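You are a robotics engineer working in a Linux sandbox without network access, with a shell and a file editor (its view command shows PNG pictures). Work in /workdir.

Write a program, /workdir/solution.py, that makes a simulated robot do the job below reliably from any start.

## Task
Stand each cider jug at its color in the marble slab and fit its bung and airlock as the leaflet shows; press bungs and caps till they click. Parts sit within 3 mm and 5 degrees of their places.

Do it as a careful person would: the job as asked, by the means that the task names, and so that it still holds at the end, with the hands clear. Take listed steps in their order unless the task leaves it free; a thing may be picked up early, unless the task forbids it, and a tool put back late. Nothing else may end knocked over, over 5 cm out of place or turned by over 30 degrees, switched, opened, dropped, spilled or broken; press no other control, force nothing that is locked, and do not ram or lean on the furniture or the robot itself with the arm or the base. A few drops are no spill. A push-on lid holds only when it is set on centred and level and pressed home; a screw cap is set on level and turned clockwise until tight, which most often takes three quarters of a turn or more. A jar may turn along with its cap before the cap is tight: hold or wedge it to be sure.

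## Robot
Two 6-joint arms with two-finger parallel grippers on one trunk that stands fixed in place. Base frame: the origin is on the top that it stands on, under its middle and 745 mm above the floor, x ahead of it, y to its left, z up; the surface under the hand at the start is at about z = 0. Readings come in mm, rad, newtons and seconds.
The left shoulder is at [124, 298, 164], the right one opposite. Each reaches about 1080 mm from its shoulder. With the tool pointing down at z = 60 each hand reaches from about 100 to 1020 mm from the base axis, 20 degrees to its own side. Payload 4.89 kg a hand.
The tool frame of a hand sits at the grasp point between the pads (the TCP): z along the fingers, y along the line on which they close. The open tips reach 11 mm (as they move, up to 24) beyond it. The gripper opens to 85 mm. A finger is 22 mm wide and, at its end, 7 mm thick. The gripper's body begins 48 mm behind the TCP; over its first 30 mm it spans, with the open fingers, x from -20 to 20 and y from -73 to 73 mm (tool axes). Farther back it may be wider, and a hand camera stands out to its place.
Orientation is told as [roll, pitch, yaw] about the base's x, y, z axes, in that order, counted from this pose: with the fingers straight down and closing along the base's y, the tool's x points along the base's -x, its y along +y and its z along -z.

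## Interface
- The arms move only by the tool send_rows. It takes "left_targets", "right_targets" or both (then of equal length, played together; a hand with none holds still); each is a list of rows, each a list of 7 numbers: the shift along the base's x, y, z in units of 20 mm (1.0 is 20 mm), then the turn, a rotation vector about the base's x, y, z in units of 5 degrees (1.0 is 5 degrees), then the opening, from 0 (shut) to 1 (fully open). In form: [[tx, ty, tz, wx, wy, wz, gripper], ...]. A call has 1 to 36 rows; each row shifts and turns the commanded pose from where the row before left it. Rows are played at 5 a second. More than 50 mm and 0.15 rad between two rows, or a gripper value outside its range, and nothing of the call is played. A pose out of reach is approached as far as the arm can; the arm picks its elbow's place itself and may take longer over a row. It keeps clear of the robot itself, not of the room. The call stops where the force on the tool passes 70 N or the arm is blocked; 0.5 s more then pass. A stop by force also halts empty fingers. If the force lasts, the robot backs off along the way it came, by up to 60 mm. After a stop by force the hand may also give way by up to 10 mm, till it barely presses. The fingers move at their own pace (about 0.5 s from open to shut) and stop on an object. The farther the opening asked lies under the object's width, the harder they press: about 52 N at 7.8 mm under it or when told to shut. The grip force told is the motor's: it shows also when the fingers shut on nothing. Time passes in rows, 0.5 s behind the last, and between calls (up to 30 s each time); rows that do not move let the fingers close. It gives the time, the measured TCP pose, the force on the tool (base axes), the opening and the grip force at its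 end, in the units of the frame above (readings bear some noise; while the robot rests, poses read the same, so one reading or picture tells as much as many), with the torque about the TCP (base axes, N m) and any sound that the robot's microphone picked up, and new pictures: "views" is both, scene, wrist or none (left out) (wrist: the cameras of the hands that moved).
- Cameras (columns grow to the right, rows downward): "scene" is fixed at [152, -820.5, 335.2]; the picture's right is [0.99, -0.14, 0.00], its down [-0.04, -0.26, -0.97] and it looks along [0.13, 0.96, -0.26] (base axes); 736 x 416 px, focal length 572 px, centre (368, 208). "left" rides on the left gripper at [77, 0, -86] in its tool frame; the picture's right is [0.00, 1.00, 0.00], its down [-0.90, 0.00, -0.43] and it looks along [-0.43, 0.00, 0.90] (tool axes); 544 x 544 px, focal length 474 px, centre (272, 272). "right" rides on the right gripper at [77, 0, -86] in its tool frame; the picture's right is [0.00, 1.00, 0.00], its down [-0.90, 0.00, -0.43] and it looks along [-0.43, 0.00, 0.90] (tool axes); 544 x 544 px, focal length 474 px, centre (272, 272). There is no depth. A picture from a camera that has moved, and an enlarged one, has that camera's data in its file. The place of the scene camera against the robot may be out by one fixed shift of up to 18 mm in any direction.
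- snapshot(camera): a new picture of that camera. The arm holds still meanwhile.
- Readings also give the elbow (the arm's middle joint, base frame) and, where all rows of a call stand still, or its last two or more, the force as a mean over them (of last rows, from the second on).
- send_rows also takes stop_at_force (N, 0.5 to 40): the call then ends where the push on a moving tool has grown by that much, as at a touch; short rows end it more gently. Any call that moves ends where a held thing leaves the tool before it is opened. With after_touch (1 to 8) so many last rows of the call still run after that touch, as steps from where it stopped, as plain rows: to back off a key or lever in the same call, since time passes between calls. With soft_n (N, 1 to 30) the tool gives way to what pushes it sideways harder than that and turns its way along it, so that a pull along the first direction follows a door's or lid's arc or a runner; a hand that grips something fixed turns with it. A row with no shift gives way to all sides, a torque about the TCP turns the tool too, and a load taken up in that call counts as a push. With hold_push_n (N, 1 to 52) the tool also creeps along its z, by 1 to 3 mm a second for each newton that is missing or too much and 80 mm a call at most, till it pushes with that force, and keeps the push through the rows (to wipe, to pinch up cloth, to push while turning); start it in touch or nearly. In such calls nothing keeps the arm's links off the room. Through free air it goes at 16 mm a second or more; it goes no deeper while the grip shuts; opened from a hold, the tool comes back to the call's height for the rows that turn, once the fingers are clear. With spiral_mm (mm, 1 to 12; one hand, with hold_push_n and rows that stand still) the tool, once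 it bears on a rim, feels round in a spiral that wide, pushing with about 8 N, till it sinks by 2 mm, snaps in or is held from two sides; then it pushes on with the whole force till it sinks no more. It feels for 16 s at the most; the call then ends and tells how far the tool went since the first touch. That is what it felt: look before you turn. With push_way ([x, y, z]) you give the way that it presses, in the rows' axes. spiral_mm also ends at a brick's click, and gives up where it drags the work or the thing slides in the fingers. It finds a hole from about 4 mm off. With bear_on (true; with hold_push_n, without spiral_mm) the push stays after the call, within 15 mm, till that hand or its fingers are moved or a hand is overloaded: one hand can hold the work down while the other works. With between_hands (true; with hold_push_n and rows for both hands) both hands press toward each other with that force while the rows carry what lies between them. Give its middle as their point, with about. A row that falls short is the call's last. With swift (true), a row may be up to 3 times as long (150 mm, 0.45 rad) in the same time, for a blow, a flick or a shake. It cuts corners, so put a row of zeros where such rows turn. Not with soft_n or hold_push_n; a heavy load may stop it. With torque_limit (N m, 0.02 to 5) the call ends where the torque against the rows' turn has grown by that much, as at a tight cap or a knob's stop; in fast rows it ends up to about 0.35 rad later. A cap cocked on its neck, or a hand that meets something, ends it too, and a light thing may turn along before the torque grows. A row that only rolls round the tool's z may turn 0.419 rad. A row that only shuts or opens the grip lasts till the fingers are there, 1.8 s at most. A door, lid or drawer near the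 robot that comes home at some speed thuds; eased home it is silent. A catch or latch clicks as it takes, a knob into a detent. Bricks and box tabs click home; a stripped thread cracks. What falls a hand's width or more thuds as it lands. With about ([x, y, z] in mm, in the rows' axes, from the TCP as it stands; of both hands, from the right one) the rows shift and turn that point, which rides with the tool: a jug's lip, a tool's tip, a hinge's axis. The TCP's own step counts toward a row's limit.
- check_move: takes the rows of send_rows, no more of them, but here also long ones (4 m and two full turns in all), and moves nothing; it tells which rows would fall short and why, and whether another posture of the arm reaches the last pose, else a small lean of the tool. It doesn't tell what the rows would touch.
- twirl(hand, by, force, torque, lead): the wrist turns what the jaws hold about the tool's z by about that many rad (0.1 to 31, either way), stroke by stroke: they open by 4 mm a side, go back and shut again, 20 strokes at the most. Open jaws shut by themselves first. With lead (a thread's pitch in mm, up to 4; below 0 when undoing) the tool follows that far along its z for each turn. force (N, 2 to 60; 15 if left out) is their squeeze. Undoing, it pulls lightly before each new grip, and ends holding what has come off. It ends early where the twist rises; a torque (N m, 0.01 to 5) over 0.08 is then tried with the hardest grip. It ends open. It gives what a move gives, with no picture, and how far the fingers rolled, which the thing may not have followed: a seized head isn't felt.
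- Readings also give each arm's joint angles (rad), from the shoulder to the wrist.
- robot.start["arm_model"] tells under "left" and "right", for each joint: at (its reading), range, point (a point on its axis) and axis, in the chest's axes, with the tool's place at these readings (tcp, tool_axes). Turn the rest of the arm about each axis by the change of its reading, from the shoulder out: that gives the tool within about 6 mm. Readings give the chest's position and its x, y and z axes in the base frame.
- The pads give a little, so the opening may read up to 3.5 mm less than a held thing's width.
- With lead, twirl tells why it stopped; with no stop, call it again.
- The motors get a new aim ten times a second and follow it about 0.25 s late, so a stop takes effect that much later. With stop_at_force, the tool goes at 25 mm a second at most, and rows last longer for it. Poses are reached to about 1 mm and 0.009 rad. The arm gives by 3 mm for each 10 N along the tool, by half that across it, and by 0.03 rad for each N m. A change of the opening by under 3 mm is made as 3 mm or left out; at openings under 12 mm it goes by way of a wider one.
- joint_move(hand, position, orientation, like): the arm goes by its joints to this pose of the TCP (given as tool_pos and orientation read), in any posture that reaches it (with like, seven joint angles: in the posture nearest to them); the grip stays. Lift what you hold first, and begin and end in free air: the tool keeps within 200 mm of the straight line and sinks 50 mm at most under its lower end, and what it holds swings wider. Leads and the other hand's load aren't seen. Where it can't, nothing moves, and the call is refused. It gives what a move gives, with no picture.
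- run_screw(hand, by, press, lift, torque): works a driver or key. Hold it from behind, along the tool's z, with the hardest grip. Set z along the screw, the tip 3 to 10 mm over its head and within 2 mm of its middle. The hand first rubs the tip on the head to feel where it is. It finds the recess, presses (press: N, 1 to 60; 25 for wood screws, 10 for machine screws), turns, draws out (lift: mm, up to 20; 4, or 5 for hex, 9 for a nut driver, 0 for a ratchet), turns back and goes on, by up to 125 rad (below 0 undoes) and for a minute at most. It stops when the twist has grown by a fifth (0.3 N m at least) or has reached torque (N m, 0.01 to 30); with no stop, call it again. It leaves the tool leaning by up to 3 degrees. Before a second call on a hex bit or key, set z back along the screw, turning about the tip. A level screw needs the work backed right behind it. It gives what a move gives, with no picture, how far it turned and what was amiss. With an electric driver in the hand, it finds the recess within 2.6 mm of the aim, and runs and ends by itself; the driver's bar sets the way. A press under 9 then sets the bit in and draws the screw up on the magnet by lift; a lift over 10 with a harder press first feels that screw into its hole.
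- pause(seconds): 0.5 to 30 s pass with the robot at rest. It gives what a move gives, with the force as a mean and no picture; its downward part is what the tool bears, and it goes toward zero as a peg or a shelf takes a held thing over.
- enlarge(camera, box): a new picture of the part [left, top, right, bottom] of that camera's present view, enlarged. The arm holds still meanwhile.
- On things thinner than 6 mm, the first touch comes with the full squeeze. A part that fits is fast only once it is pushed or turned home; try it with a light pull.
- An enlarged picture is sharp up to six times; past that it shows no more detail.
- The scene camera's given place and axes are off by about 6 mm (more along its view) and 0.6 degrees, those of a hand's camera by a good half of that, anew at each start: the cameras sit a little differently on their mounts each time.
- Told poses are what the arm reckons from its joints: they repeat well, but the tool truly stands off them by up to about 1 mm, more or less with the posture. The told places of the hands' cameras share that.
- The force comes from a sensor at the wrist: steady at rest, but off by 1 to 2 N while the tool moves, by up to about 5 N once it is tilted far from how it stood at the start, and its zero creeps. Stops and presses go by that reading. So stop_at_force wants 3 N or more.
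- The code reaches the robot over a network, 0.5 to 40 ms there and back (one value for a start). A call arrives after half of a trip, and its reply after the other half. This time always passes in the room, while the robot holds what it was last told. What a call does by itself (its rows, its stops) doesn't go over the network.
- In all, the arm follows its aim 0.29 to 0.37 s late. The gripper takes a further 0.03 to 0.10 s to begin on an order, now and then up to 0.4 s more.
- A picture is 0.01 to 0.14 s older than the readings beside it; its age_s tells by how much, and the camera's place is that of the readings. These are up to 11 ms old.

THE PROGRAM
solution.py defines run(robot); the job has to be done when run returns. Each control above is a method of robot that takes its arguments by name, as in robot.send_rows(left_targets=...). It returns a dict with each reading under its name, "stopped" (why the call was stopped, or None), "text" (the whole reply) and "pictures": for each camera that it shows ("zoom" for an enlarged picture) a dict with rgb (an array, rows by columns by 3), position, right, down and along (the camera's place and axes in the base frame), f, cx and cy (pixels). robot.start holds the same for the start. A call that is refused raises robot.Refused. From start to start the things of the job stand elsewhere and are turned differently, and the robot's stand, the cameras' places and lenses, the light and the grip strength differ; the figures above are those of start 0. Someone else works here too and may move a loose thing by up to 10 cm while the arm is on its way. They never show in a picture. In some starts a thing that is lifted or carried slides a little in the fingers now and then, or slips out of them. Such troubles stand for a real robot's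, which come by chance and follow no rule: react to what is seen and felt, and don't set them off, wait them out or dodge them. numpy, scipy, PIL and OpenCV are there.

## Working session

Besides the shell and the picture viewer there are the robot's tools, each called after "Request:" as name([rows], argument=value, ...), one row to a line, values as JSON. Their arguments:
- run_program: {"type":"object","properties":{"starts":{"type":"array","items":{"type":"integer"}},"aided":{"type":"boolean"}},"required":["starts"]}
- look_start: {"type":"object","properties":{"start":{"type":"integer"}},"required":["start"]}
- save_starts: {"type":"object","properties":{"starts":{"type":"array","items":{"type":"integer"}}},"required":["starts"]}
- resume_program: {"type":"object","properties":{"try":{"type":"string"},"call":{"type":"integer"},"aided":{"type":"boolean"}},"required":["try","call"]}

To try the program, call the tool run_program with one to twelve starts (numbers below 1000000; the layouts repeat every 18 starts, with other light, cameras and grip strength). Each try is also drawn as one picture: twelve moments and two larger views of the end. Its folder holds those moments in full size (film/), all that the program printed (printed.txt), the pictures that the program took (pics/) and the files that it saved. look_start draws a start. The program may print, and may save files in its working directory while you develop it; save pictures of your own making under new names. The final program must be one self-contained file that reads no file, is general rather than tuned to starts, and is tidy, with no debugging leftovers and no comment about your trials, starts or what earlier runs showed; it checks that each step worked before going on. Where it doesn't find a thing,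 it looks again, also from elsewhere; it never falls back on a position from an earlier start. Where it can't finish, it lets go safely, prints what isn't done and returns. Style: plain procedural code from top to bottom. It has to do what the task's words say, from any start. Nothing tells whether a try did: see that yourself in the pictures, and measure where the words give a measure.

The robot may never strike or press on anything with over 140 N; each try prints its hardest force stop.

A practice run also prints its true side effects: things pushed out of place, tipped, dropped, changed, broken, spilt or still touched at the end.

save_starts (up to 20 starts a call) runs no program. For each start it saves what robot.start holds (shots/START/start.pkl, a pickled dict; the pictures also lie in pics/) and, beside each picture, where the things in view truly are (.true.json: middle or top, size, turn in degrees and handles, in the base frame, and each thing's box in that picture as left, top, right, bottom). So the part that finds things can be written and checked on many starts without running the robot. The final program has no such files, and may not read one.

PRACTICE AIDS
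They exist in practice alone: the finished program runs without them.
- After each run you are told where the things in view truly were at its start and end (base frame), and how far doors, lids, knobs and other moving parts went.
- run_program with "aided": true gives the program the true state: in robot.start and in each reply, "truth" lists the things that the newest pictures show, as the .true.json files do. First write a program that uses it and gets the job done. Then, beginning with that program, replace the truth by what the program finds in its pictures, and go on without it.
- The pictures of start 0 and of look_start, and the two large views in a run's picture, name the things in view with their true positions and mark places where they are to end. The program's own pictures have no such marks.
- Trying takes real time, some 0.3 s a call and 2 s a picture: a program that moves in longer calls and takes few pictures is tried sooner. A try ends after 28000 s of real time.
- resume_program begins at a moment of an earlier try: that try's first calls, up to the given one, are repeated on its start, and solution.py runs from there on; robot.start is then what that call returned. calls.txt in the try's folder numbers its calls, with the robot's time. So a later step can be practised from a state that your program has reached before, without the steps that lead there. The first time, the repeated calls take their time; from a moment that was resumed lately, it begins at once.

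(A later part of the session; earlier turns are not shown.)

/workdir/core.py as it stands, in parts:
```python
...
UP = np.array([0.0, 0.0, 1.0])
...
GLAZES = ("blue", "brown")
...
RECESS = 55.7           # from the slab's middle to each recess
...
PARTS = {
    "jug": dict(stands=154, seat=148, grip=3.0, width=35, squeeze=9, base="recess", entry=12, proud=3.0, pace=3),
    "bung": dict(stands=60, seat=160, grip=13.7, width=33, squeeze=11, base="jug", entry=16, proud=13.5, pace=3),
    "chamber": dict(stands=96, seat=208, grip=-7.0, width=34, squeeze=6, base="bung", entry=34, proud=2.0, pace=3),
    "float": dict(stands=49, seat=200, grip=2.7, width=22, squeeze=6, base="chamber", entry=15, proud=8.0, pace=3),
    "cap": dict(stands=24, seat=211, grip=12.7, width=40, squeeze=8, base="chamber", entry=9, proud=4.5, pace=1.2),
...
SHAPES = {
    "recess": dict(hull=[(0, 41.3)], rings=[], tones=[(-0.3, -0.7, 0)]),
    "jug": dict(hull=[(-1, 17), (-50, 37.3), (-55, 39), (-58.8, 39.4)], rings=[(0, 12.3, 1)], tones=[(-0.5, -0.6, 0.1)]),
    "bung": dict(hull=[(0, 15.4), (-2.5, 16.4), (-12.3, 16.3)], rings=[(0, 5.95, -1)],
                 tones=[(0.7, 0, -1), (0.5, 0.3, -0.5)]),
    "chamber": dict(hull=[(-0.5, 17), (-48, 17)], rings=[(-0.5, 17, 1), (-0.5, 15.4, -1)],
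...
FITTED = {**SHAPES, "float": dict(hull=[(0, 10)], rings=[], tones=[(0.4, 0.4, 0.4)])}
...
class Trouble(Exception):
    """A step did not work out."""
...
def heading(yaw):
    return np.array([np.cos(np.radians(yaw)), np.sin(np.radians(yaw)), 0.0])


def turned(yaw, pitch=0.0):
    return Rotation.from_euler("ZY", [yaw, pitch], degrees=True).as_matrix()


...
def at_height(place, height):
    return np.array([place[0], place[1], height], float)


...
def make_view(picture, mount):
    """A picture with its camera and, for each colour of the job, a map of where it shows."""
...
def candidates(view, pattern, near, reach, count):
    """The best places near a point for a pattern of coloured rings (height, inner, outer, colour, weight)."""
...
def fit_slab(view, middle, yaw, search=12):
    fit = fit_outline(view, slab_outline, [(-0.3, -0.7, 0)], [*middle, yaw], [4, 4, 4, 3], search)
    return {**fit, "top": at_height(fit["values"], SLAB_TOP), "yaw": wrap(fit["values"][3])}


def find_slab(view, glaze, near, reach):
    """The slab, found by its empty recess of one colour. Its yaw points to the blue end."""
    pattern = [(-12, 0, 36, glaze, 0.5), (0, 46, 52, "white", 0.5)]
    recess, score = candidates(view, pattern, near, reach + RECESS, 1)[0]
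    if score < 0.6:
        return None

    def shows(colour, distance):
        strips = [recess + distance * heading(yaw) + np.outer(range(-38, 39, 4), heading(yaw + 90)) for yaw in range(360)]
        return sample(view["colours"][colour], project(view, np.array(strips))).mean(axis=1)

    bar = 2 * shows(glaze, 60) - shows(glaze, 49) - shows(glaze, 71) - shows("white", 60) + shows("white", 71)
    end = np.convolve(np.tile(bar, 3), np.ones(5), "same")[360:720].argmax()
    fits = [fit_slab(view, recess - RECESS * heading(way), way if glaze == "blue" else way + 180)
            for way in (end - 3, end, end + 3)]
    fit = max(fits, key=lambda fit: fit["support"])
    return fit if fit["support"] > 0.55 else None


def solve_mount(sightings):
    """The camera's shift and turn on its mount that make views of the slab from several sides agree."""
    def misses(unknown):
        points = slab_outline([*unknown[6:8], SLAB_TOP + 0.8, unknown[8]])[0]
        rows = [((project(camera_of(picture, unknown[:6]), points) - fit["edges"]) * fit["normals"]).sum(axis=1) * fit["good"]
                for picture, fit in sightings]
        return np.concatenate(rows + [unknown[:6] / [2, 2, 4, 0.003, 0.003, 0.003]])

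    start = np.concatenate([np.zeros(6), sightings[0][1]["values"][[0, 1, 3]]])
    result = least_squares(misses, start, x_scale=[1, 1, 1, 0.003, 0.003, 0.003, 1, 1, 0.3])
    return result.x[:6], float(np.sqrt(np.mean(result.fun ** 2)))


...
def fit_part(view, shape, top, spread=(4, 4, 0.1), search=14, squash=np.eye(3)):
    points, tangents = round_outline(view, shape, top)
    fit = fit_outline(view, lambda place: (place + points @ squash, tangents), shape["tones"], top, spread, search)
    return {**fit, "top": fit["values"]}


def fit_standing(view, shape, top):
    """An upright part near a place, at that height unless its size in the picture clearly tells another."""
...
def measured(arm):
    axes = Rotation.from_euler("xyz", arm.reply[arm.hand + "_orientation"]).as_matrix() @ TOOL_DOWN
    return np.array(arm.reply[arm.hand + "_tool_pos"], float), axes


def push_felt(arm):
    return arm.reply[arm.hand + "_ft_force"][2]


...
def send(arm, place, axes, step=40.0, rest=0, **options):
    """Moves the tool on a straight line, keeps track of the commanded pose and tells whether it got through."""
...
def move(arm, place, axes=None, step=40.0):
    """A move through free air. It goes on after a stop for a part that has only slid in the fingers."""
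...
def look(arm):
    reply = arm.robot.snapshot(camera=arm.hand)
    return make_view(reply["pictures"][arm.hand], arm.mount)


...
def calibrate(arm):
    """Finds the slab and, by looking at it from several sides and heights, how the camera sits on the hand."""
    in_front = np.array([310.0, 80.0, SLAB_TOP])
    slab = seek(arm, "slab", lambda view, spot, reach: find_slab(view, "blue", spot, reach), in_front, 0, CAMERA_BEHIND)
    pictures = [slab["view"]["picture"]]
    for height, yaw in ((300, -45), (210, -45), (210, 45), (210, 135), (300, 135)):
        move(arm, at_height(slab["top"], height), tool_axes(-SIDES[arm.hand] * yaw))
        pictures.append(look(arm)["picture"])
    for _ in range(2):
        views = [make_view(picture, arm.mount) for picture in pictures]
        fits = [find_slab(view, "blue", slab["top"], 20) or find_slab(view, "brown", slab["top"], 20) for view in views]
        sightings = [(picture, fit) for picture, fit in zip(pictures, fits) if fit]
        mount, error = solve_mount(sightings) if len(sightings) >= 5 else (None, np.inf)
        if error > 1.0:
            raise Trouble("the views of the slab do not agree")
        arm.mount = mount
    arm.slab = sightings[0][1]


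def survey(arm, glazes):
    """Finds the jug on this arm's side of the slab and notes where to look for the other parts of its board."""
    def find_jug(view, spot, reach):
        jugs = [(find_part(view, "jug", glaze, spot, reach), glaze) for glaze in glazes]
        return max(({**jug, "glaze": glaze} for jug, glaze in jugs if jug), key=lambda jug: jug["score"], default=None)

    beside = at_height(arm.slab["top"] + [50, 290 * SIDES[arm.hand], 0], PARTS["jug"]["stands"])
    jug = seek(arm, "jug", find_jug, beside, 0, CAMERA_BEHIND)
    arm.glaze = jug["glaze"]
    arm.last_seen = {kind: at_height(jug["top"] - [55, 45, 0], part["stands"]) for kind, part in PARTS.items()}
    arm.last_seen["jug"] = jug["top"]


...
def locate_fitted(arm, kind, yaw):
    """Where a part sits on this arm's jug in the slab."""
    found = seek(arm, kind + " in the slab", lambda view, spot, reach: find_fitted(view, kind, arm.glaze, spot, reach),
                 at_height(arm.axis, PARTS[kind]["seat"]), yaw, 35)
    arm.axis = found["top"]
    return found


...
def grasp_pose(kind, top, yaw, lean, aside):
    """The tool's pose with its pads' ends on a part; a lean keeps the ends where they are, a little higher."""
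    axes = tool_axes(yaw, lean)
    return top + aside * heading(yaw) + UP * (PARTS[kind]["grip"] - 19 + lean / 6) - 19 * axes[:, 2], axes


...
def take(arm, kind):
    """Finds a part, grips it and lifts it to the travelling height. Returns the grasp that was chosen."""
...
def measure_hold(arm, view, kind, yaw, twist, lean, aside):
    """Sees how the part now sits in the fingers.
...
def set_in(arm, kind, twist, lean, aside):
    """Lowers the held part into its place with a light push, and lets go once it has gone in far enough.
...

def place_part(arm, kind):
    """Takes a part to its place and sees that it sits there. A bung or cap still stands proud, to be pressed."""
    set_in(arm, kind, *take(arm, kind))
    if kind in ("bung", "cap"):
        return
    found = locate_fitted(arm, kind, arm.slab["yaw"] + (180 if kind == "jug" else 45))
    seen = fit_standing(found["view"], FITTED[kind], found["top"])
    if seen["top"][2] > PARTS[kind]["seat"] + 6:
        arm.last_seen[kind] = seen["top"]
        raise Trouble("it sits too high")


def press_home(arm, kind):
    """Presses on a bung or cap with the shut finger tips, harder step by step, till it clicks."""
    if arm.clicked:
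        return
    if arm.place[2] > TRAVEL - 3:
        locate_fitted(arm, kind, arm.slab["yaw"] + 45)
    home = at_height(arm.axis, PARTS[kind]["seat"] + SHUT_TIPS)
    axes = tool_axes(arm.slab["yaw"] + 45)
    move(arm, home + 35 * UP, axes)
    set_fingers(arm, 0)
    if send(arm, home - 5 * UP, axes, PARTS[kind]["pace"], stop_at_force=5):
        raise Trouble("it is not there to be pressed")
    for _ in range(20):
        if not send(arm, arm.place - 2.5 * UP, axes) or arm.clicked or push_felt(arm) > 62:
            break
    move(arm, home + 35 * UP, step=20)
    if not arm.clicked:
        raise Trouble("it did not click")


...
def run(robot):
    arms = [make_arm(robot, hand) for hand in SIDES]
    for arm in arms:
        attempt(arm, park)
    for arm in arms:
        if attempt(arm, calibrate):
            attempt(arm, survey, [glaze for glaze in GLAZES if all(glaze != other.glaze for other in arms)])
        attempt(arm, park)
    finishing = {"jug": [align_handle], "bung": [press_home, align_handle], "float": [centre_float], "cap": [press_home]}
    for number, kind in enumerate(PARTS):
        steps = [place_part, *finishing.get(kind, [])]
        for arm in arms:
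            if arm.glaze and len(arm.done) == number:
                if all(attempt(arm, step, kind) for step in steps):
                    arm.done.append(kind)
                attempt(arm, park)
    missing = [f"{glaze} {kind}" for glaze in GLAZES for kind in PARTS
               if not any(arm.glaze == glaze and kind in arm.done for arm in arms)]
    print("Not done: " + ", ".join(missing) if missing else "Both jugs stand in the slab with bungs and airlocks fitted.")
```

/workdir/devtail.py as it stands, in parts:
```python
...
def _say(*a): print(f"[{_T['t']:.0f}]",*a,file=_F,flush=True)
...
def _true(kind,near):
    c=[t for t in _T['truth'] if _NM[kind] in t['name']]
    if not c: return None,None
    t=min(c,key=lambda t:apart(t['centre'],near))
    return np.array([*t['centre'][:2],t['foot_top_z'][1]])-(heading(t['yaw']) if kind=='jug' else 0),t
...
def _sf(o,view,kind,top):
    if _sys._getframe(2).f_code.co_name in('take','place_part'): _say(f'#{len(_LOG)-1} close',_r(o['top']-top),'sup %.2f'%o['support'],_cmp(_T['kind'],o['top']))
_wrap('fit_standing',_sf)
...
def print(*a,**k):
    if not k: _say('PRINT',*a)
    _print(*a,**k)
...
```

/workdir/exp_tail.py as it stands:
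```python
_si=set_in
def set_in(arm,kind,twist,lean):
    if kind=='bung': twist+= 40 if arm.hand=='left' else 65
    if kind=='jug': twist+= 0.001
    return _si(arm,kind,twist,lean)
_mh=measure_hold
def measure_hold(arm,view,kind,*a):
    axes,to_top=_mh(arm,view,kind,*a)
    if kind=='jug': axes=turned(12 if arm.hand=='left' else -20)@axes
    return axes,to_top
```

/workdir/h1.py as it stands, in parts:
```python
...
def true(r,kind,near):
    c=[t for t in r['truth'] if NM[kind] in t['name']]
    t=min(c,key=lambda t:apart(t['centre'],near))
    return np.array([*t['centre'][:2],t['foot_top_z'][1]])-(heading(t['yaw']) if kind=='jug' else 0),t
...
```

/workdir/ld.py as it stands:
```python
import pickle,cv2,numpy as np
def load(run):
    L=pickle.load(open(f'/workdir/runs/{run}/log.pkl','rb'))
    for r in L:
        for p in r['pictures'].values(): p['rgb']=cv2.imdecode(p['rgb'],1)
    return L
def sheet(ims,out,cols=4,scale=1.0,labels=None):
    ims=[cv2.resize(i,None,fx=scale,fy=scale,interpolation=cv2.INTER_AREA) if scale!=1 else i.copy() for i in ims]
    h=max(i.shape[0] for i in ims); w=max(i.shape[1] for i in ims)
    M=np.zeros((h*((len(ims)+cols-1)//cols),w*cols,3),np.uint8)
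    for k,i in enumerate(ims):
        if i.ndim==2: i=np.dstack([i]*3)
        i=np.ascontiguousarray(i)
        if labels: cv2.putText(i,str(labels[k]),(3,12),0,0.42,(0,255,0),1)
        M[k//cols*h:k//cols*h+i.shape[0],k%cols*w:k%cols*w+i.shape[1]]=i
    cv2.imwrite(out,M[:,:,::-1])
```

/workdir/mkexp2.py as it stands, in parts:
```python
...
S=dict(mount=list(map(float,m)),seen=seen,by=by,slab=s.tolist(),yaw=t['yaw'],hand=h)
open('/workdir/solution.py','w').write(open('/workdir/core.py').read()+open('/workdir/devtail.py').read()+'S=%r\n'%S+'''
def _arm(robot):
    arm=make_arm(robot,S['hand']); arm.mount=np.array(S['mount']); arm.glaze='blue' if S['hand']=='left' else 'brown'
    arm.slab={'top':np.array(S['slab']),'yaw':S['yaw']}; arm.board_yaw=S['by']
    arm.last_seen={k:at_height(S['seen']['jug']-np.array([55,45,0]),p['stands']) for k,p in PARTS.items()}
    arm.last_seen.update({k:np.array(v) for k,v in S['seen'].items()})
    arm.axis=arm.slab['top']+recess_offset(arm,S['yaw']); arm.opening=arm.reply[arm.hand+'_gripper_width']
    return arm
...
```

View /workdir/v1.png

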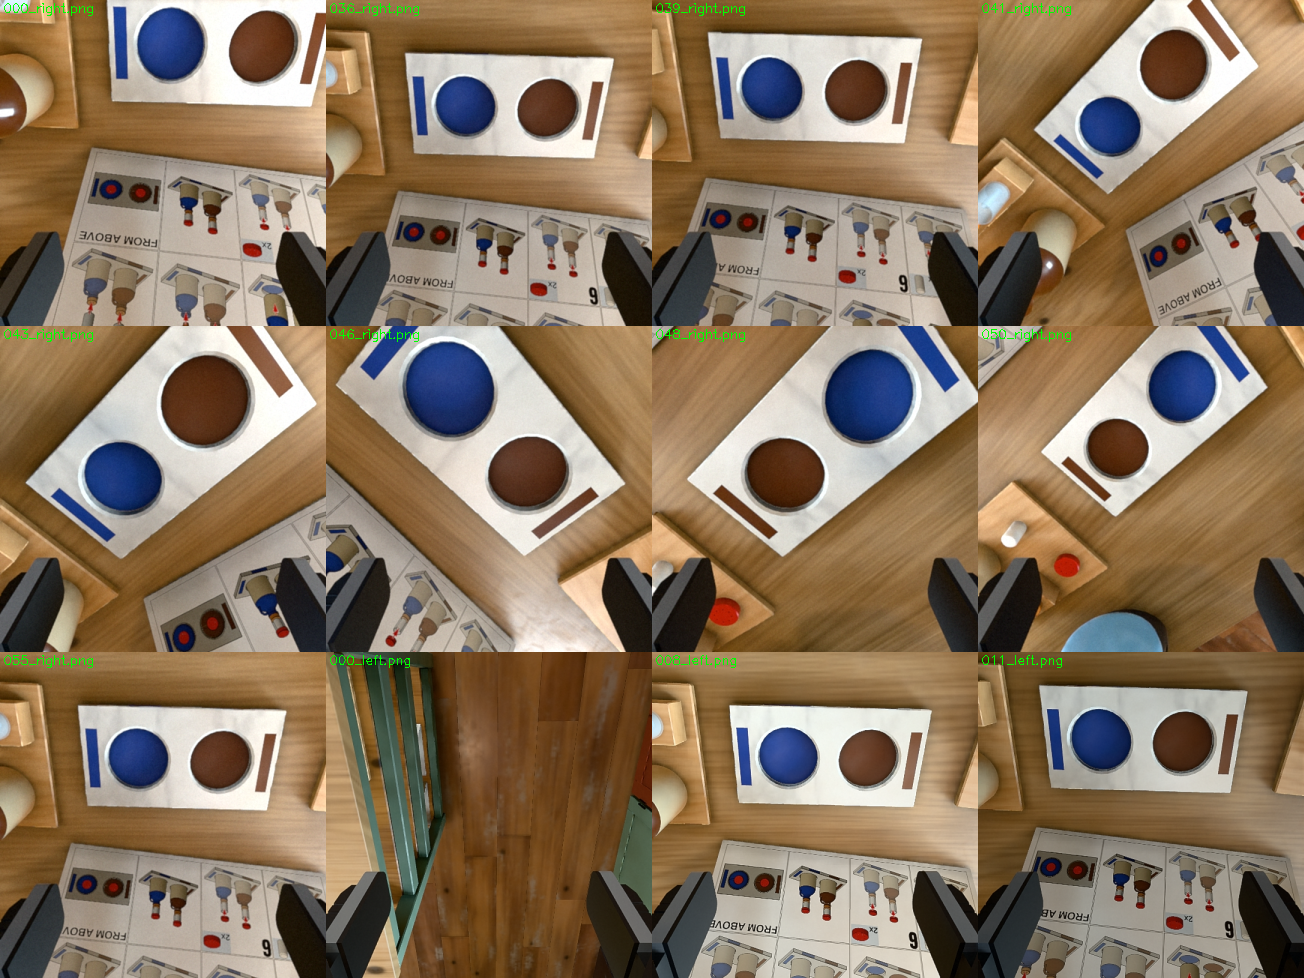

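View /workdir/v2.png

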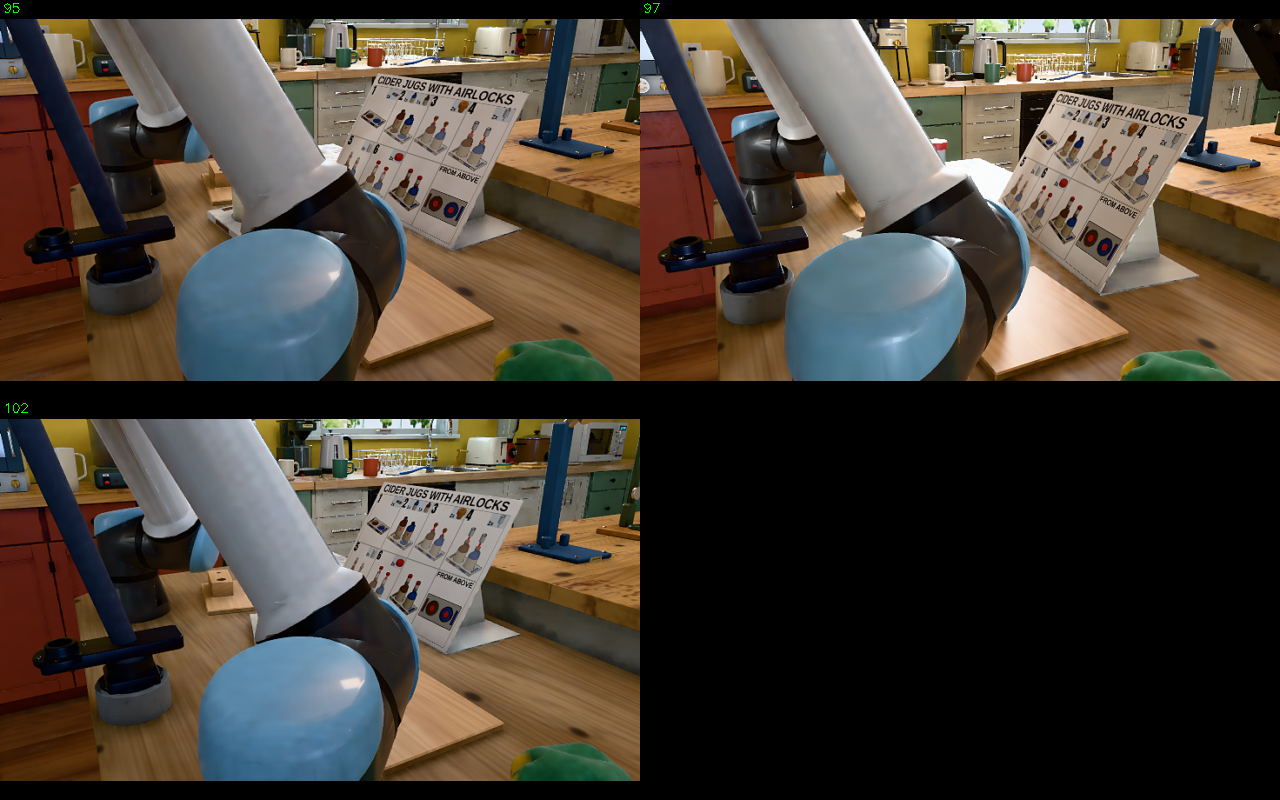

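```bash
cd /workdir && cat > c1.py <<'EOF'
import glob,json,sys,numpy as np
from PIL import Image
from core import *
def pic(f):
    p=json.load(open(f[:-3]+'json')); p['rgb']=np.array(Image.open(f).convert('RGB')); return p
if __name__=='__main__':
    F=sorted(glob.glob('runs/051_start100/pics/*_right.png'))[2:8]
    P=[pic(f) for f in F]; mount=np.zeros(6)
    top=find_slab(make_view(P[0],mount),'blue',np.array([330,99,18.]),40)['top']
    for it in range(3):
        V=[make_view(p,mount) for p in P]
        fits=[find_slab(v,'blue',top,20) or find_slab(v,'brown',top,20) for v in V]
        for f,v in zip(fits,V):
            print(f and (f['values'].round(1),round(f['support'],2)),[round(candidates(v,[(-12,0,36,g,.5),(0,46,52,'white',.5)],top,20+RECESS,1)[0][1],2) for g in GLAZES])
        S=[(p,f) for p,f in zip(P,fits) if f]
        mount,err=solve_mount(S); print(len(S),mount[:3].round(1),np.degrees(mount[3:]).round(2),err)
EOF
python3 c1.py; grep -h "mount" runs/0[34]*_start*/out.txt | awk '{print $(NF-1), $NF}' | sort -n | tail -8;  grep -h "mount" runs/0[34]*_start*/out.txt | awk '{print $NF}' | sort | uniq -c
```

```text
(array([332.2, 104.4,  31.3, 268.3]), np.float64(0.97)) [1.0, 1.0]
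(array([334.9, 101.3,  30.9, 268.4]), np.float64(0.99)) [1.0, 1.0]
(array([334.4, 101.2,  30.9, 268.3]), np.float64(0.96)) [1.0, 1.0]
(array([332.2, 109.7,  22.6, 268.2]), np.float64(0.6)) [1.0, 0.96]
(array([322.9, 103.7,  21.9, 268.3]), np.float64(0.56)) [1.0, 1.0]
(array([325.4,  99.3,  28.7, 268.2]), np.float64(0.58)) [1.0, 1.0]
6 [-4.2 -7.9  7.9] [ 0.14 -0.06  0.  ] 1.3060639345437963
(array([329.3, 100.7,  21. , 268.3]), np.float64(0.97)) [1.0, 1.0]
(array([330.1, 100.7,  20.7, 268.4]), np.float64(1.0)) [1.0, 1.0]
(array([329.5, 100.7,  20.6, 268.3]), np.float64(0.97)) [1.0, 1.0]
(array([329.2,  99. ,  21.5, 268.2]), np.float64(0.9)) [1.0, 0.96]
(array([331.4,  98.5,  20.9, 268.4]), np.float64(0.95)) [1.0, 1.0]
(array([330.6,  98.5,  21.4, 268.4]), np.float64(1.0)) [1.0, 1.0]
6 [-2.4 -6.1 10.6] [-0.16  0.29  0.13] 0.3765977996748317
(array([330.2,  99.7,  19. , 268.3]), np.float64(0.98)) [1.0, 1.0]
(array([330.3,  99.5,  18.7, 268.4]), np.float64(1.0)) [1.0, 1.0]
(array([330.4,  99.6,  18.6, 268.3]), np.float64(0.96)) [1.0, 1.0]
(array([330.4,  99.7,  19.1, 268.3]), np.float64(0.91)) [1.0, 0.96]
(array([330.4,  99.6,  18.8, 268.4]), np.float64(0.88)) [1.0, 1.0]
(array([330.3,  99.7,  19.4, 268.4]), np.float64(0.99)) [1.0, 1.0]
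6 [-2.4 -6.2 10.6] [-0.15  0.3   0.13] 0.3547351872974412
0.54 6
0.54 6
0.57 6
0.58 6
0.59 6
0.6 6
0.62 6
0.65 6
    230 6
```

```bash
cd /workdir && python3 - <<'EOF'
s=open('core.py').read()
a=s[s.index("    for _ in range(2):\n        views = [make_view(picture, arm.mount)"):s.index("def survey(")]
b='''    arm.mount, arm.slab = refine_mount(pictures, arm.mount, slab["top"])


'''
s=s.replace(a,b)
a='''    return result.x[:6], float(np.sqrt(np.mean(result.fun ** 2)))
'''
assert a in s
s=s.replace(a,a+'''

def refine_mount(pictures, mount, near):
    """Fits the slab in each picture and the mount to those fits, by turns. Returns the mount and the slab."""
    for _ in range(4):
        views = [make_view(picture, mount) for picture in pictures]
        fits = [find_slab(view, "blue", near, 30) or find_slab(view, "brown", near, 30) for view in views]
        sightings = [(picture, fit) for picture, fit in zip(pictures, fits) if fit]
        if not sightings:
            break
        before, (mount, error) = mount, solve_mount(sightings)
        if len(sightings) >= 5 and error < 1.0 and np.linalg.norm((mount - before)[:3]) < 1.5:
            return mount, sightings[0][1]
    raise Trouble("the views of the slab do not agree")
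''')
open('core.py','w').write(s)
EOF
cat > c2.py <<'EOF'
# calibration under made-up mount errors
import glob,pickle,sys,cv2,time,numpy as np
import core
from core import *
from h1 import true
rng=np.random.default_rng(int(sys.argv[1])); N=[0]; sm=core.solve_mount
def cnt(s): N[0]+=1; return sm(s)
core.solve_mount=cnt
M=[];bad=0;tot=0;P_=[]
for d in sorted(sum([glob.glob('runs/'+a) for a in sys.argv[2:]],[])):
    L=pickle.load(open(d+'/log.pkl','rb'))
    for h in('left','right'):
        R=[r for r in L if r['hand']==h and 'calibrate' in r['tag']][-6:]; m=[r for r in L if r['hand']==h][-1]['mount']
        if not m.any(): continue
        M.append(m); want=rng.normal(size=3)*[1,1,1.6]; want*=rng.uniform(10,19)/np.linalg.norm(want)
        P=[]
        for r in R:
            p=dict(r['pictures'][h]); p['rgb']=cv2.imdecode(p['rgb'],1)
            p['position']=np.array(p['position'])+(m[:3]-want)@np.array([p['right'],p['down'],p['along']]); P.append(p)
        s0=find_slab(make_view(P[0],np.zeros(6)),'blue',true(R[0],'slab',[300,80])[0],40); tot+=1; N[0]=0
        if s0 is None: print(d[5:],h,want.round(1),'NOT SEEN'); bad+=1; continue
        try:
            g,s=refine_mount(P,np.zeros(6),s0['top']); P_.append(N[0])
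            if np.linalg.norm(g[:3]-want)>1.2: print(d[5:],h,want.round(1),'err',(g[:3]-want).round(1),N[0])
        except Trouble: print(d[5:],h,want.round(1),'FAIL',N[0]); bad+=1
M=np.array(M); print(tot,'bad',bad,'passes',np.bincount(P_),'true mounts sd',M[:,:3].std(0).round(1),'max',np.linalg.norm(M[:,:3],axis=1).max().round(1))
EOF
(python3 c2.py 1 '048*' '049*' > c2a.txt &  python3 c2.py 2 '038*' '035*' > c2b.txt; wait); cat c2a.txt c2b.txt
python3 - <<'EOF'
import sys; sys.path.insert(0,'/workdir')
import os; os.chdir('/workdir')
from c1 import *
P=[pic(f) for f in sorted(glob.glob('runs/051_start100/pics/*_right.png'))[2:8]]
m,s=refine_mount(P,np.zeros(6),np.array([332.2,104.4,18])); print(m[:3].round(1),s['values'].round(1))
EOF
```

```text
048_start71 right [  0.6   3.  -17.3] NOT SEEN
049_start77 left [ 12.2   3.8 -14. ] NOT SEEN
36 bad 2 passes [ 0  0 34] true mounts sd [2.1 1.9 4.4] max 10.5
038_start54 left [ -4.9   1.8 -16.3] NOT SEEN
038_start62 left [  3.    3.4 -13.7] NOT SEEN
47 bad 2 passes [ 0  0 44  1] true mounts sd [2.2 2.2 4.8] max 11.5
[-2.3 -6.3 10.6] [330.2  99.7  19.  268.3]
```

```bash
cd /workdir && python3 - <<'EOF'
s=open('core.py').read()
a='''    fits = [fit_slab(view, recess - RECESS * heading(way), way if glaze == "blue" else way + 180)
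            for way in (end - 3, end, end + 3)]
'''
assert a in s
s=s.replace(a,'''    fits = [fit_slab(view, recess - RECESS * heading(way) + rise * UP, way if glaze == "blue" else way + 180)
            for way in (end - 3, end, end + 3) for rise in (0, -10, 10)]
''')
open('core.py','w').write(s)
EOF
time (python3 c2.py 1 '048*' '049*' > c2a.txt &  python3 c2.py 2 '038*' '035*' > c2b.txt; wait); cat c2a.txt c2b.txt
python3 - <<'EOF'
import glob,numpy as np,os
os.chdir('/workdir')
from PIL import Image
from ld import sheet
F=sorted(glob.glob('runs/038_start59/pics/*_right.png')); print(len(F))
F=F[:6]+sorted(glob.glob('runs/038_start59/pics/*_left.png'))[:2]
sheet([np.array(Image.open(f).convert('RGB')) for f in F],'v1.png',4,0.6,[f.split('/')[-1] for f in F])
EOF
```

```text
36 bad 0 passes [ 0  0 36] true mounts sd [2.1 1.9 4.4] max 10.5
47 bad 0 passes [ 0  0 47] true mounts sd [2.2 2.2 4.8] max 11.5
55
real	3m17.800s
user	6m23.474s
sys	0m4.001s
```

View /workdir/v1.png

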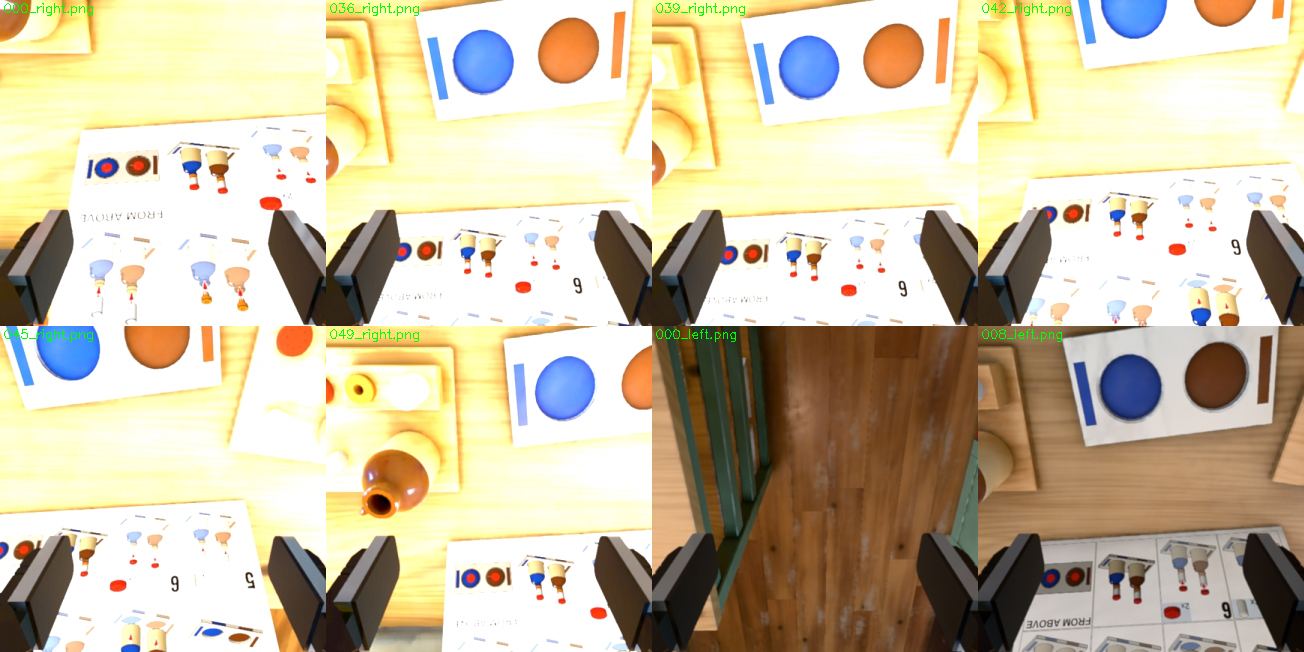

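```bash
cd /workdir && python3 - <<'EOF'
s=open('core.py').read()
a=s[s.index("def place_part("):s.index("def press_home(")]
b='''def see_seated(arm, kind):
    """Sees that a part sits in its place and at its height."""
    found = locate_fitted(arm, kind, arm.slab["yaw"] + (180 if kind == "jug" else 45))
    seen = fit_standing(found["view"], FITTED[kind], found["top"])
    if seen["top"][2] > PARTS[kind]["seat"] + 6:
        arm.last_seen[kind] = seen["top"]
        raise Trouble("it sits too high")


def place_part(arm, kind):
    """Takes a part to its place. A bung or cap then still stands proud, to be pressed."""
    set_in(arm, kind, *take(arm, kind))
    if kind not in ("bung", "cap"):
        see_seated(arm, kind)


'''
s=s.replace(a,b)
a='''    finishing = {"jug": [align_handle], "bung": [press_home, align_handle], "float": [centre_float], "cap": [press_home]}
'''
assert a in s
s=s.replace(a,'''    finishing = {"jug": [align_handle], "bung": [press_home, align_handle], "float": [centre_float],
                 "cap": [press_home, see_seated]}
''')
open('core.py','w').write(s)
d=open('devtail.py').read()
d=d.replace("in('take','place_part'): _say","in('take','see_seated'): _say")
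open('devtail.py','w').write(d)
EOF
cat > x4.py <<'EOF'
def _run(robot):
    arm=_arm(robot); arm.opening=22; h=arm.hand; _T['kind']='bung'; arm.taken=(arm.place,arm.axes)
    p,ax=measured(arm); lean=abs(round(np.degrees(np.arcsin(ax[2,0]))/4)*4); yaw=np.degrees(np.arctan2(-ax[0,1],ax[1,1]))
    def st():
        look(arm); B,J=_true('bung',p)[1],_true('jug',p)[1]
        return (B['yaw']-J['yaw']+45)%90-45,B['foot_top_z'][1]-160,J['yaw']-S['yaw']
    def swing(angles,**o):
        axes=arm.axes
        for a in angles: send(arm,arm.place,turned(a)@axes,rest=2,**o)
    W=(17,-15,13,-11,9,-7,0)
    for off in (0,-9,0,9,0):
      for v in 'ABCD':
        rel=st()[0]; yaw+=off-rel
        place,axes=grasp_pose('bung',at_height(arm.axis,160),yaw,lean,0)
        move(arm,place+48*UP,axes)
        view=look(arm); axes,to_top=measure_hold(arm,view,'bung',yaw,45,lean,0)
        arm.axis=fit_part(view,SHAPES['jug'],at_height(arm.axis,148),search=6)['top']
        place=at_height(arm.axis,160)-to_top
        send(arm,place+24*UP,axes,step=12,rest=2); arm.clicked=False
        if v in 'AD':
            send(arm,place-4*UP,axes,3,stop_at_force=9)
            swing((0,)+(W if v=='A' else W[:-1]+(5,-3,0)),hold_push_n=4 if v=='A' else 1.5); z=None
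        else:
            send(arm,place+{'B':11.5,'C':13.5}[v]*UP,axes,3,stop_at_force=9); swing(W); z=st()
            send(arm,place-4*UP,axes,3,stop_at_force=9)
        _say('RES',v,'off',off,'mid',z,'end',st(),arm.clicked)
        if arm.clicked: return
        k=0
        while arm.place[2]<place[2]+17:
            k+=1; send(arm,arm.place+1.5*UP,turned(5*(-1)**k)@axes)
        move(arm,place+48*UP,axes,step=10)
        j=st()[2]
        if abs(j)>25: return
EOF
for r in 049_start81:right 048_start64:left 049_start79:right 049_start74:left; do python3 - <<EOF
import pickle
run,h='$r'.split(':')
L=pickle.load(open('/workdir/runs/%s/log.pkl'%run,'rb'))
print(run,h,[r['call'] for r in L if r['hand']==h and r['tag']=='bung measure_hold'])
EOF
done; python3 mkexp2.py 049_start81 right x4.py | cut -c1-100
```

```text
049_start81 right [184]
048_start64 left [134]
049_start79 right [201]
049_start74 left [136]
{'mount': [-1.0876855583519265, -4.3017873313365165, 4.260762720067472, 0.002033607315485896, -0.003
```

Request:
resume_program(try="049_start81", call=184, aided=true)

```text
start 81: the program ran to its end; ended at 438 s after 191 calls; force stops 0; side effects: cider bung is still touched; picture: runs/052_start81/film.png
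truly, at the start (base frame, mm): marble jug slab middle [337.0, 189.0, 9.0], turned -94.0 degrees; brown stoneware jug middle [368.0, -47.0, 83.0], turned -55.0 degrees; airlock chamber middle [267.0, -23.0, 55.0], turned -90.0 degrees; airlock float middle [367.0, -151.0, 31.0], turned -90.0 degrees; blue stoneware jug middle [363.0, 535.0, 83.0], turned -50.0 degrees; airlock chamber middle [261.0, 549.0, 55.0], turned -85.0 degrees; airlock float middle [372.0, 431.0, 31.0], turned -85.0 degrees; rubber bung middle [267.0, -86.0, 46.0], turned -90.0 degrees; airlock cap middle [272.0, -159.0, 18.0], turned -90.0 degrees; rubber bung middle [267.0, 486.0, 46.0], turned -85.0 degrees; airlock cap middle [278.0, 414.0, 18.0], turned -85.0 degrees; airlock leaflet middle [591.0, 203.0, 133.0], turned -81.0 degrees; brown jug board middle [322.0, -91.0, 24.0], turned -90.0 degrees
truly, at the end (base frame, mm): marble jug slab middle [336.0, 189.0, 9.0], turned -94.0 degrees; brown stoneware jug middle [338.0, 244.0, 77.0], turned -133.0 degrees; airlock chamber middle [267.0, -23.0, 55.0], turned -90.0 degrees; airlock float middle [367.0, -151.0, 31.0], turned -90.0 degrees; blue stoneware jug middle [332.0, 134.0, 77.0], turned -95.0 degrees; airlock float middle [372.0, 431.0, 31.0], turned -85.0 degrees; rubber bung middle [337.0, 244.0, 193.0], turned -141.0 degrees; airlock cap middle [272.0, -159.0, 18.0], turned -90.0 degrees; rubber bung middle [332.0, 135.0, 146.0], turned -95.0 degrees; airlock cap middle [279.0, 414.0, 18.0], turned -85.0 degrees; airlock leaflet middle [591.0, 203.0, 133.0], turned -81.0 degrees; blue jug board middle [322.0, 487.0, 24.0], turned -85.0 degrees; brown jug board middle [322.0, -91.0, 24.0], turned -90.0 degrees
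```

```bash
cd /workdir && grep "RES\|!!" runs/052_start81/out.txt | cut -c1-140; python3 mkexp2.py 048_start64 left x4.py >/dev/null
```

```text
[239] RES A off 0 mid None end (0.0, 6.0, -3.0) False
[269] RES B off 0 mid (-1.0, 13.0, 0.0) end (-1.0, 5.0, 0.0) False
[296] RES C off 0 mid (-1.0, 14.0, 0.0) end (-1.0, 6.0, 0.0) False
[327] RES D off 0 mid None end (-1.0, 7.0, 0.0) False
[355] RES A off -9 mid None end (0.0, 9.0, -8.0) False
[381] RES B off -9 mid (0.0, 12.0, -17.0) end (0.0, 9.0, -17.0) False
[406] RES C off -9 mid (0.0, 13.0, -26.0) end (0.0, 10.0, -26.0) False
[434] RES D off -9 mid None end (-8.0, 19.0, -39.0) False
```

Request:
resume_program(try="048_start64", call=134, aided=true)

```text
start 64: the program ran to its end; ended at 542 s after 342 calls; force stops 0; side effects: cider bung is still touched; picture: runs/053_start64/film.png
truly, at the start (base frame, mm): marble jug slab middle [330.0, 99.0, 9.0], turned -92.0 degrees; brown stoneware jug middle [376.0, -147.0, 83.0], turned -58.0 degrees; airlock chamber middle [277.0, -119.0, 55.0], turned -93.0 degrees; blue stoneware jug middle [367.0, 453.0, 83.0], turned -61.0 degrees; airlock chamber middle [270.0, 487.0, 55.0], turned -96.0 degrees; airlock float middle [355.0, 349.0, 31.0], turned -96.0 degrees; rubber bung middle [274.0, -182.0, 46.0], turned -93.0 degrees; rubber bung middle [263.0, 425.0, 46.0], turned -96.0 degrees; airlock cap middle [260.0, 351.0, 18.0], turned -96.0 degrees; airlock leaflet middle [589.0, 124.0, 133.0], turned -98.0 degrees; blue jug board middle [317.0, 414.0, 24.0], turned -96.0 degrees; brown jug board middle [329.0, -189.0, 24.0], turned -93.0 degrees
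truly, at the end (base frame, mm): marble jug slab middle [330.0, 99.0, 9.0], turned -92.0 degrees; brown stoneware jug middle [332.0, 155.0, 77.0], turned -91.0 degrees; airlock chamber middle [277.0, -119.0, 55.0], turned -93.0 degrees; blue stoneware jug middle [326.0, 44.0, 83.0], turned -119.0 degrees; airlock chamber middle [270.0, 487.0, 55.0], turned -96.0 degrees; airlock float middle [356.0, 349.0, 31.0], turned -96.0 degrees; rubber bung middle [274.0, -182.0, 46.0], turned -93.0 degrees; rubber bung middle [321.0, 49.0, 194.0], turned -105.0 degrees; airlock cap middle [260.0, 352.0, 18.0], turned -96.0 degrees; small green t-shirt middle [318.0, -476.0, 32.0], its own corners (two of the hem, then the upper outer ends) [[241.0, -481.0, 2.0], [311.0, -473.0, 1.0], [370.0, -570.0, 1.0], [264.0, -406.0, 1.0]], the middle of its top edge [409.0, -501.0, 2.0], 20% lying open; airlock leaflet middle [589.0, 124.0, 133.0], turned -98.0 degrees; brown jug board middle [329.0, -189.0, 24.0], turned -93.0 degrees; blue jug board middle [317.0, 414.0, 24.0], turned -96.0 degrees
```

```bash
cd /workdir && grep "RES\|!!" runs/053_start64/out.txt | cut -c1-140
```

```text
[172] RES A off 0 mid None end (-1.0, 4.0, 1.0) False
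[202] RES B off 0 mid (-2.0, 9.0, 1.0) end (-2.0, 4.0, 1.0) False
[228] RES C off 0 mid (-1.0, 12.0, -1.0) end (-1.0, 5.0, -1.0) False
[258] RES D off 0 mid None end (-8.0, 7.0, 7.0) False
[284] RES A off -9 mid None end (-4.0, 11.0, 0.0) False
[309] RES B off -9 mid (-5.0, 22.0, -4.0) end (-5.0, 21.0, -4.0) False
[328] RES C off -9 mid (-4.0, 21.0, -9.0) end (-4.0, 21.0, -9.0) False
[348] RES D off -9 mid None end (-1.0, 32.0, -20.0) False
[368] RES A off 0 mid None end (-1.0, 0.0, -20.0) False
[402] RES B off 0 mid (0.0, 13.0, -20.0) end (-2.0, 5.0, -20.0) False
[433] RES C off 0 mid (0.0, 13.0, -19.0) end (-11.0, 11.0, -19.0) False
[463] RES D off 0 mid None end (-2.0, 34.0, -18.0) False
[482] RES A off 9 mid None end (9.0, 34.0, -20.0) False
[500] RES B off 9 mid (10.0, 32.0, -21.0) end (10.0, 32.0, -21.0) False
[519] RES C off 9 mid (10.0, 30.0, -22.0) end (10.0, 29.0, -22.0) False
[540] RES D off 9 mid None end (14.0, 29.0, -27.0) False
```

```bash
cd /workdir
cat > x5.py <<'EOF'
def _run(robot):
    arm=_arm(robot); arm.opening=22; h=arm.hand; _T['kind']='bung'; arm.taken=(arm.place,arm.axes)
    p,ax=measured(arm); lean=abs(round(np.degrees(np.arcsin(ax[2,0]))/4)*4); yaw=np.degrees(np.arctan2(-ax[0,1],ax[1,1]))
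    def st():
        look(arm); B,J=_true('bung',p)[1],_true('jug',p)[1]
        return int((B['yaw']-J['yaw']+45)%90-45),int(B['foot_top_z'][1]-160),int(J['yaw']-S['yaw']),int(J['centre'][2])
    for height in (15,13.5,12,10.5):
      for off in (0,-11,11,6,-6):
        rel,_,j,jz=st(); yaw+=off-rel
        if jz>78 or abs(j)>35: return
        place,axes=grasp_pose('bung',at_height(arm.axis,160),yaw,lean,0)
        move(arm,place+48*UP,axes)
        view=look(arm); axes,to_top=measure_hold(arm,view,'bung',yaw,45,lean,0)
        arm.axis=fit_part(view,SHAPES['jug'],at_height(arm.axis,148),search=6)['top']
        place=at_height(arm.axis,160)-to_top
        send(arm,place+24*UP,axes,step=12,rest=2); load=push_felt(arm)
        ok=send(arm,place+height*UP,axes,3,stop_at_force=9); F=push_felt(arm)-load
        for a in (17,-15,13,-11,9,-7,0): send(arm,arm.place,turned(a)@axes,rest=2)
        _say('RES h',height,'off',off,ok,'F %.0f %.0f'%(F,push_felt(arm)-load),st())
        for k in range(40):
            if arm.place[2]>place[2]+18: break
            send(arm,arm.place+(1.2 if push_felt(arm)-load>-2 else 0)*UP,turned(5*(-1)**k)@axes)
        move(arm,place+48*UP,axes,step=10)
EOF
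python3 mkexp2.py 048_start64 left x5.py >/dev/null
```

```text
(no output)
```

Request:
resume_program(try="048_start64", call=134, aided=true)

```text
start 64: the program ran to its end; ended at 633 s after 404 calls; force stops 0; side effects: cider bung is still touched; picture: runs/054_start64/film.png
truly, at the start (base frame, mm): marble jug slab middle [330.0, 99.0, 9.0], turned -92.0 degrees; brown stoneware jug middle [376.0, -147.0, 83.0], turned -58.0 degrees; airlock chamber middle [277.0, -119.0, 55.0], turned -93.0 degrees; blue stoneware jug middle [367.0, 453.0, 83.0], turned -61.0 degrees; airlock chamber middle [270.0, 487.0, 55.0], turned -96.0 degrees; airlock float middle [355.0, 349.0, 31.0], turned -96.0 degrees; rubber bung middle [274.0, -182.0, 46.0], turned -93.0 degrees; rubber bung middle [263.0, 425.0, 46.0], turned -96.0 degrees; airlock cap middle [260.0, 351.0, 18.0], turned -96.0 degrees; airlock leaflet middle [589.0, 124.0, 133.0], turned -98.0 degrees; blue jug board middle [317.0, 414.0, 24.0], turned -96.0 degrees; brown jug board middle [329.0, -189.0, 24.0], turned -93.0 degrees
truly, at the end (base frame, mm): marble jug slab middle [330.0, 99.0, 9.0], turned -92.0 degrees; brown stoneware jug middle [332.0, 155.0, 77.0], turned -91.0 degrees; airlock chamber middle [277.0, -119.0, 55.0], turned -93.0 degrees; blue stoneware jug middle [329.0, 43.0, 77.0], turned -116.0 degrees; airlock chamber middle [270.0, 487.0, 55.0], turned -96.0 degrees; airlock float middle [356.0, 349.0, 31.0], turned -96.0 degrees; rubber bung middle [274.0, -182.0, 46.0], turned -93.0 degrees; rubber bung middle [331.0, 45.0, 193.0], turned -116.0 degrees; airlock cap middle [260.0, 352.0, 18.0], turned -96.0 degrees; small green t-shirt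 middle [318.0, -476.0, 32.0], its own corners (two of the hem, then the upper outer ends) [[241.0, -481.0, 2.0], [311.0, -473.0, 1.0], [370.0, -570.0, 1.0], [264.0, -406.0, 1.0]], the middle of its top edge [409.0, -501.0, 2.0], 20% lying open; airlock leaflet middle [589.0, 124.0, 133.0], turned -98.0 degrees; brown jug board middle [329.0, -189.0, 24.0], turned -93.0 degrees; blue jug board middle [317.0, 414.0, 24.0], turned -96.0 degrees
```

```bash
cd /workdir && grep "RES\|!!" $(ls -d runs/*_start64 | tail -1)/out.txt | cut -c1-140; python3 mkexp2.py 049_start79 right x5.py >/dev/null
```

```text
[169] RES h 15 off 0 True F -0 -1 (0, 16, 0, 77)
[189] RES h 15 off -11 True F 1 0 (-11, 15, 0, 77)
[210] RES h 15 off 11 True F 1 -0 (11, 15, 0, 77)
[230] RES h 15 off 6 True F -0 -1 (6, 14, 0, 77)
[250] RES h 15 off -6 True F -1 -0 (-6, 14, 0, 77)
[272] RES h 13.5 off 0 True F 0 0 (-5, 13, -17, 77)
[293] RES h 13.5 off -11 True F 3 -1 (2, 12, -30, 77)
[316] RES h 13.5 off 11 True F 5 -0 (-1, 12, -18, 77)
[338] RES h 13.5 off 6 True F -0 -0 (0, 13, -12, 77)
[360] RES h 13.5 off -6 True F -0 -0 (-4, 13, -14, 77)
[381] RES h 12 off 0 True F 2 -0 (-1, 12, -13, 77)
[405] RES h 12 off -11 True F 6 -0 (0, 11, -24, 77)
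[431] RES h 12 off 11 True F -0 -1 (11, 14, -24, 77)
[454] RES h 12 off 6 True F 3 -0 (-1, 13, -17, 77)
[477] RES h 12 off -6 True F 3 -1 (-1, 12, -22, 77)
[501] RES h 10.5 off 0 True F 5 -0 (-2, 10, -20, 77)
[532] RES h 10.5 off -11 True F 8 -0 (-2, 10, -28, 77)
[561] RES h 10.5 off 11 True F 7 0 (0, 10, -17, 77)
[592] RES h 10.5 off 6 True F 5 2 (-1, 11, -17, 77)
[619] RES h 10.5 off -6 True F 5 -0 (0, 9, -23, 77)
```

Request:
resume_program(try="049_start79", call=201, aided=true)

```text
start 79: the program ran to its end; ended at 716 s after 427 calls; force stops 0; side effects: cider bung is still touched; picture: runs/055_start79/film.png
truly, at the start (base frame, mm): marble jug slab middle [279.0, 100.0, 9.0], turned -66.0 degrees; brown stoneware jug middle [370.0, -146.0, 83.0], turned -55.0 degrees; airlock chamber middle [270.0, -122.0, 55.0], turned -90.0 degrees; airlock float middle [370.0, -250.0, 31.0], turned -90.0 degrees; blue stoneware jug middle [368.0, 443.0, 83.0], turned -54.0 degrees; airlock float middle [369.0, 339.0, 31.0], turned -89.0 degrees; rubber bung middle [270.0, -185.0, 46.0], turned -90.0 degrees; airlock cap middle [275.0, -258.0, 18.0], turned -90.0 degrees; rubber bung middle [268.0, 402.0, 46.0], turned -89.0 degrees; airlock cap middle [274.0, 329.0, 18.0], turned -89.0 degrees; airlock leaflet middle [588.0, 3.0, 133.0], turned -97.0 degrees; brown jug board middle [325.0, -190.0, 24.0], turned -90.0 degrees
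truly, at the end (base frame, mm): marble jug slab middle [280.0, 100.0, 9.0], turned -66.0 degrees; brown stoneware jug middle [259.0, 150.0, 77.0], turned -62.0 degrees; airlock chamber middle [270.0, -122.0, 55.0], turned -90.0 degrees; airlock float middle [370.0, -250.0, 31.0], turned -90.0 degrees; blue stoneware jug middle [304.0, 49.0, 77.0], turned -66.0 degrees; airlock chamber middle [267.0, 465.0, 55.0], turned -89.0 degrees; airlock float middle [369.0, 339.0, 31.0], turned -89.0 degrees; rubber bung middle [259.0, 150.0, 193.0], turned -59.0 degrees; airlock cap middle [275.0, -258.0, 18.0], turned -90.0 degrees; rubber bung middle [303.0, 49.0, 146.0], turned -66.0 degrees; airlock cap middle [274.0, 329.0, 18.0], turned -89.0 degrees; blue jug board middle [323.0, 398.0, 24.0], turned -89.0 degrees; airlock leaflet middle [588.0, 3.0, 133.0], turned -97.0 degrees; brown jug board middle [325.0, -190.0, 24.0], turned -90.0 degrees
```

```bash
cd /workdir && grep "RES\|!!" $(ls -d runs/*_start79 | tail -1)/out.txt | cut -c1-140
```

```text
[248] RES h 15 off 0 True F -0 0 (0, 16, -2, 77)
[267] RES h 15 off -11 True F 0 -1 (-3, 15, -2, 77)
[287] RES h 15 off 11 True F -1 -1 (11, 16, -2, 77)
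[306] RES h 15 off 6 True F 1 0 (6, 15, -2, 77)
[326] RES h 15 off -6 True F -1 0 (-6, 14, -2, 77)
[345] RES h 13.5 off 0 True F 0 0 (0, 13, -2, 77)
[366] RES h 13.5 off -11 True F -1 -1 (-11, 13, -2, 77)
[389] RES h 13.5 off 11 True F 0 0 (10, 13, 0, 77)
[410] RES h 13.5 off 6 True F -1 -1 (-1, 13, 10, 77)
[431] RES h 13.5 off -6 True F 2 1 (-1, 14, 17, 77)
[451] RES h 12 off 0 True F 3 0 (-1, 12, 17, 77)
[475] RES h 12 off -11 True F 7 0 (-2, 11, 8, 77)
[499] RES h 12 off 11 True F 3 -0 (2, 12, 17, 77)
[523] RES h 12 off 6 True F 4 -0 (4, 11, 20, 77)
[547] RES h 12 off -6 True F 4 0 (1, 11, 14, 77)
[571] RES h 10.5 off 0 True F 5 -0 (1, 9, 14, 77)
[604] RES h 10.5 off -11 True F 8 -0 (3, 9, -3, 77)
[635] RES h 10.5 off 11 True F 8 -0 (-1, 9, 10, 77)
[669] RES h 10.5 off 6 True F 5 0 (0, 9, 12, 77)
[701] RES h 10.5 off -6 True F 4 -1 (1, 10, 6, 77)
```

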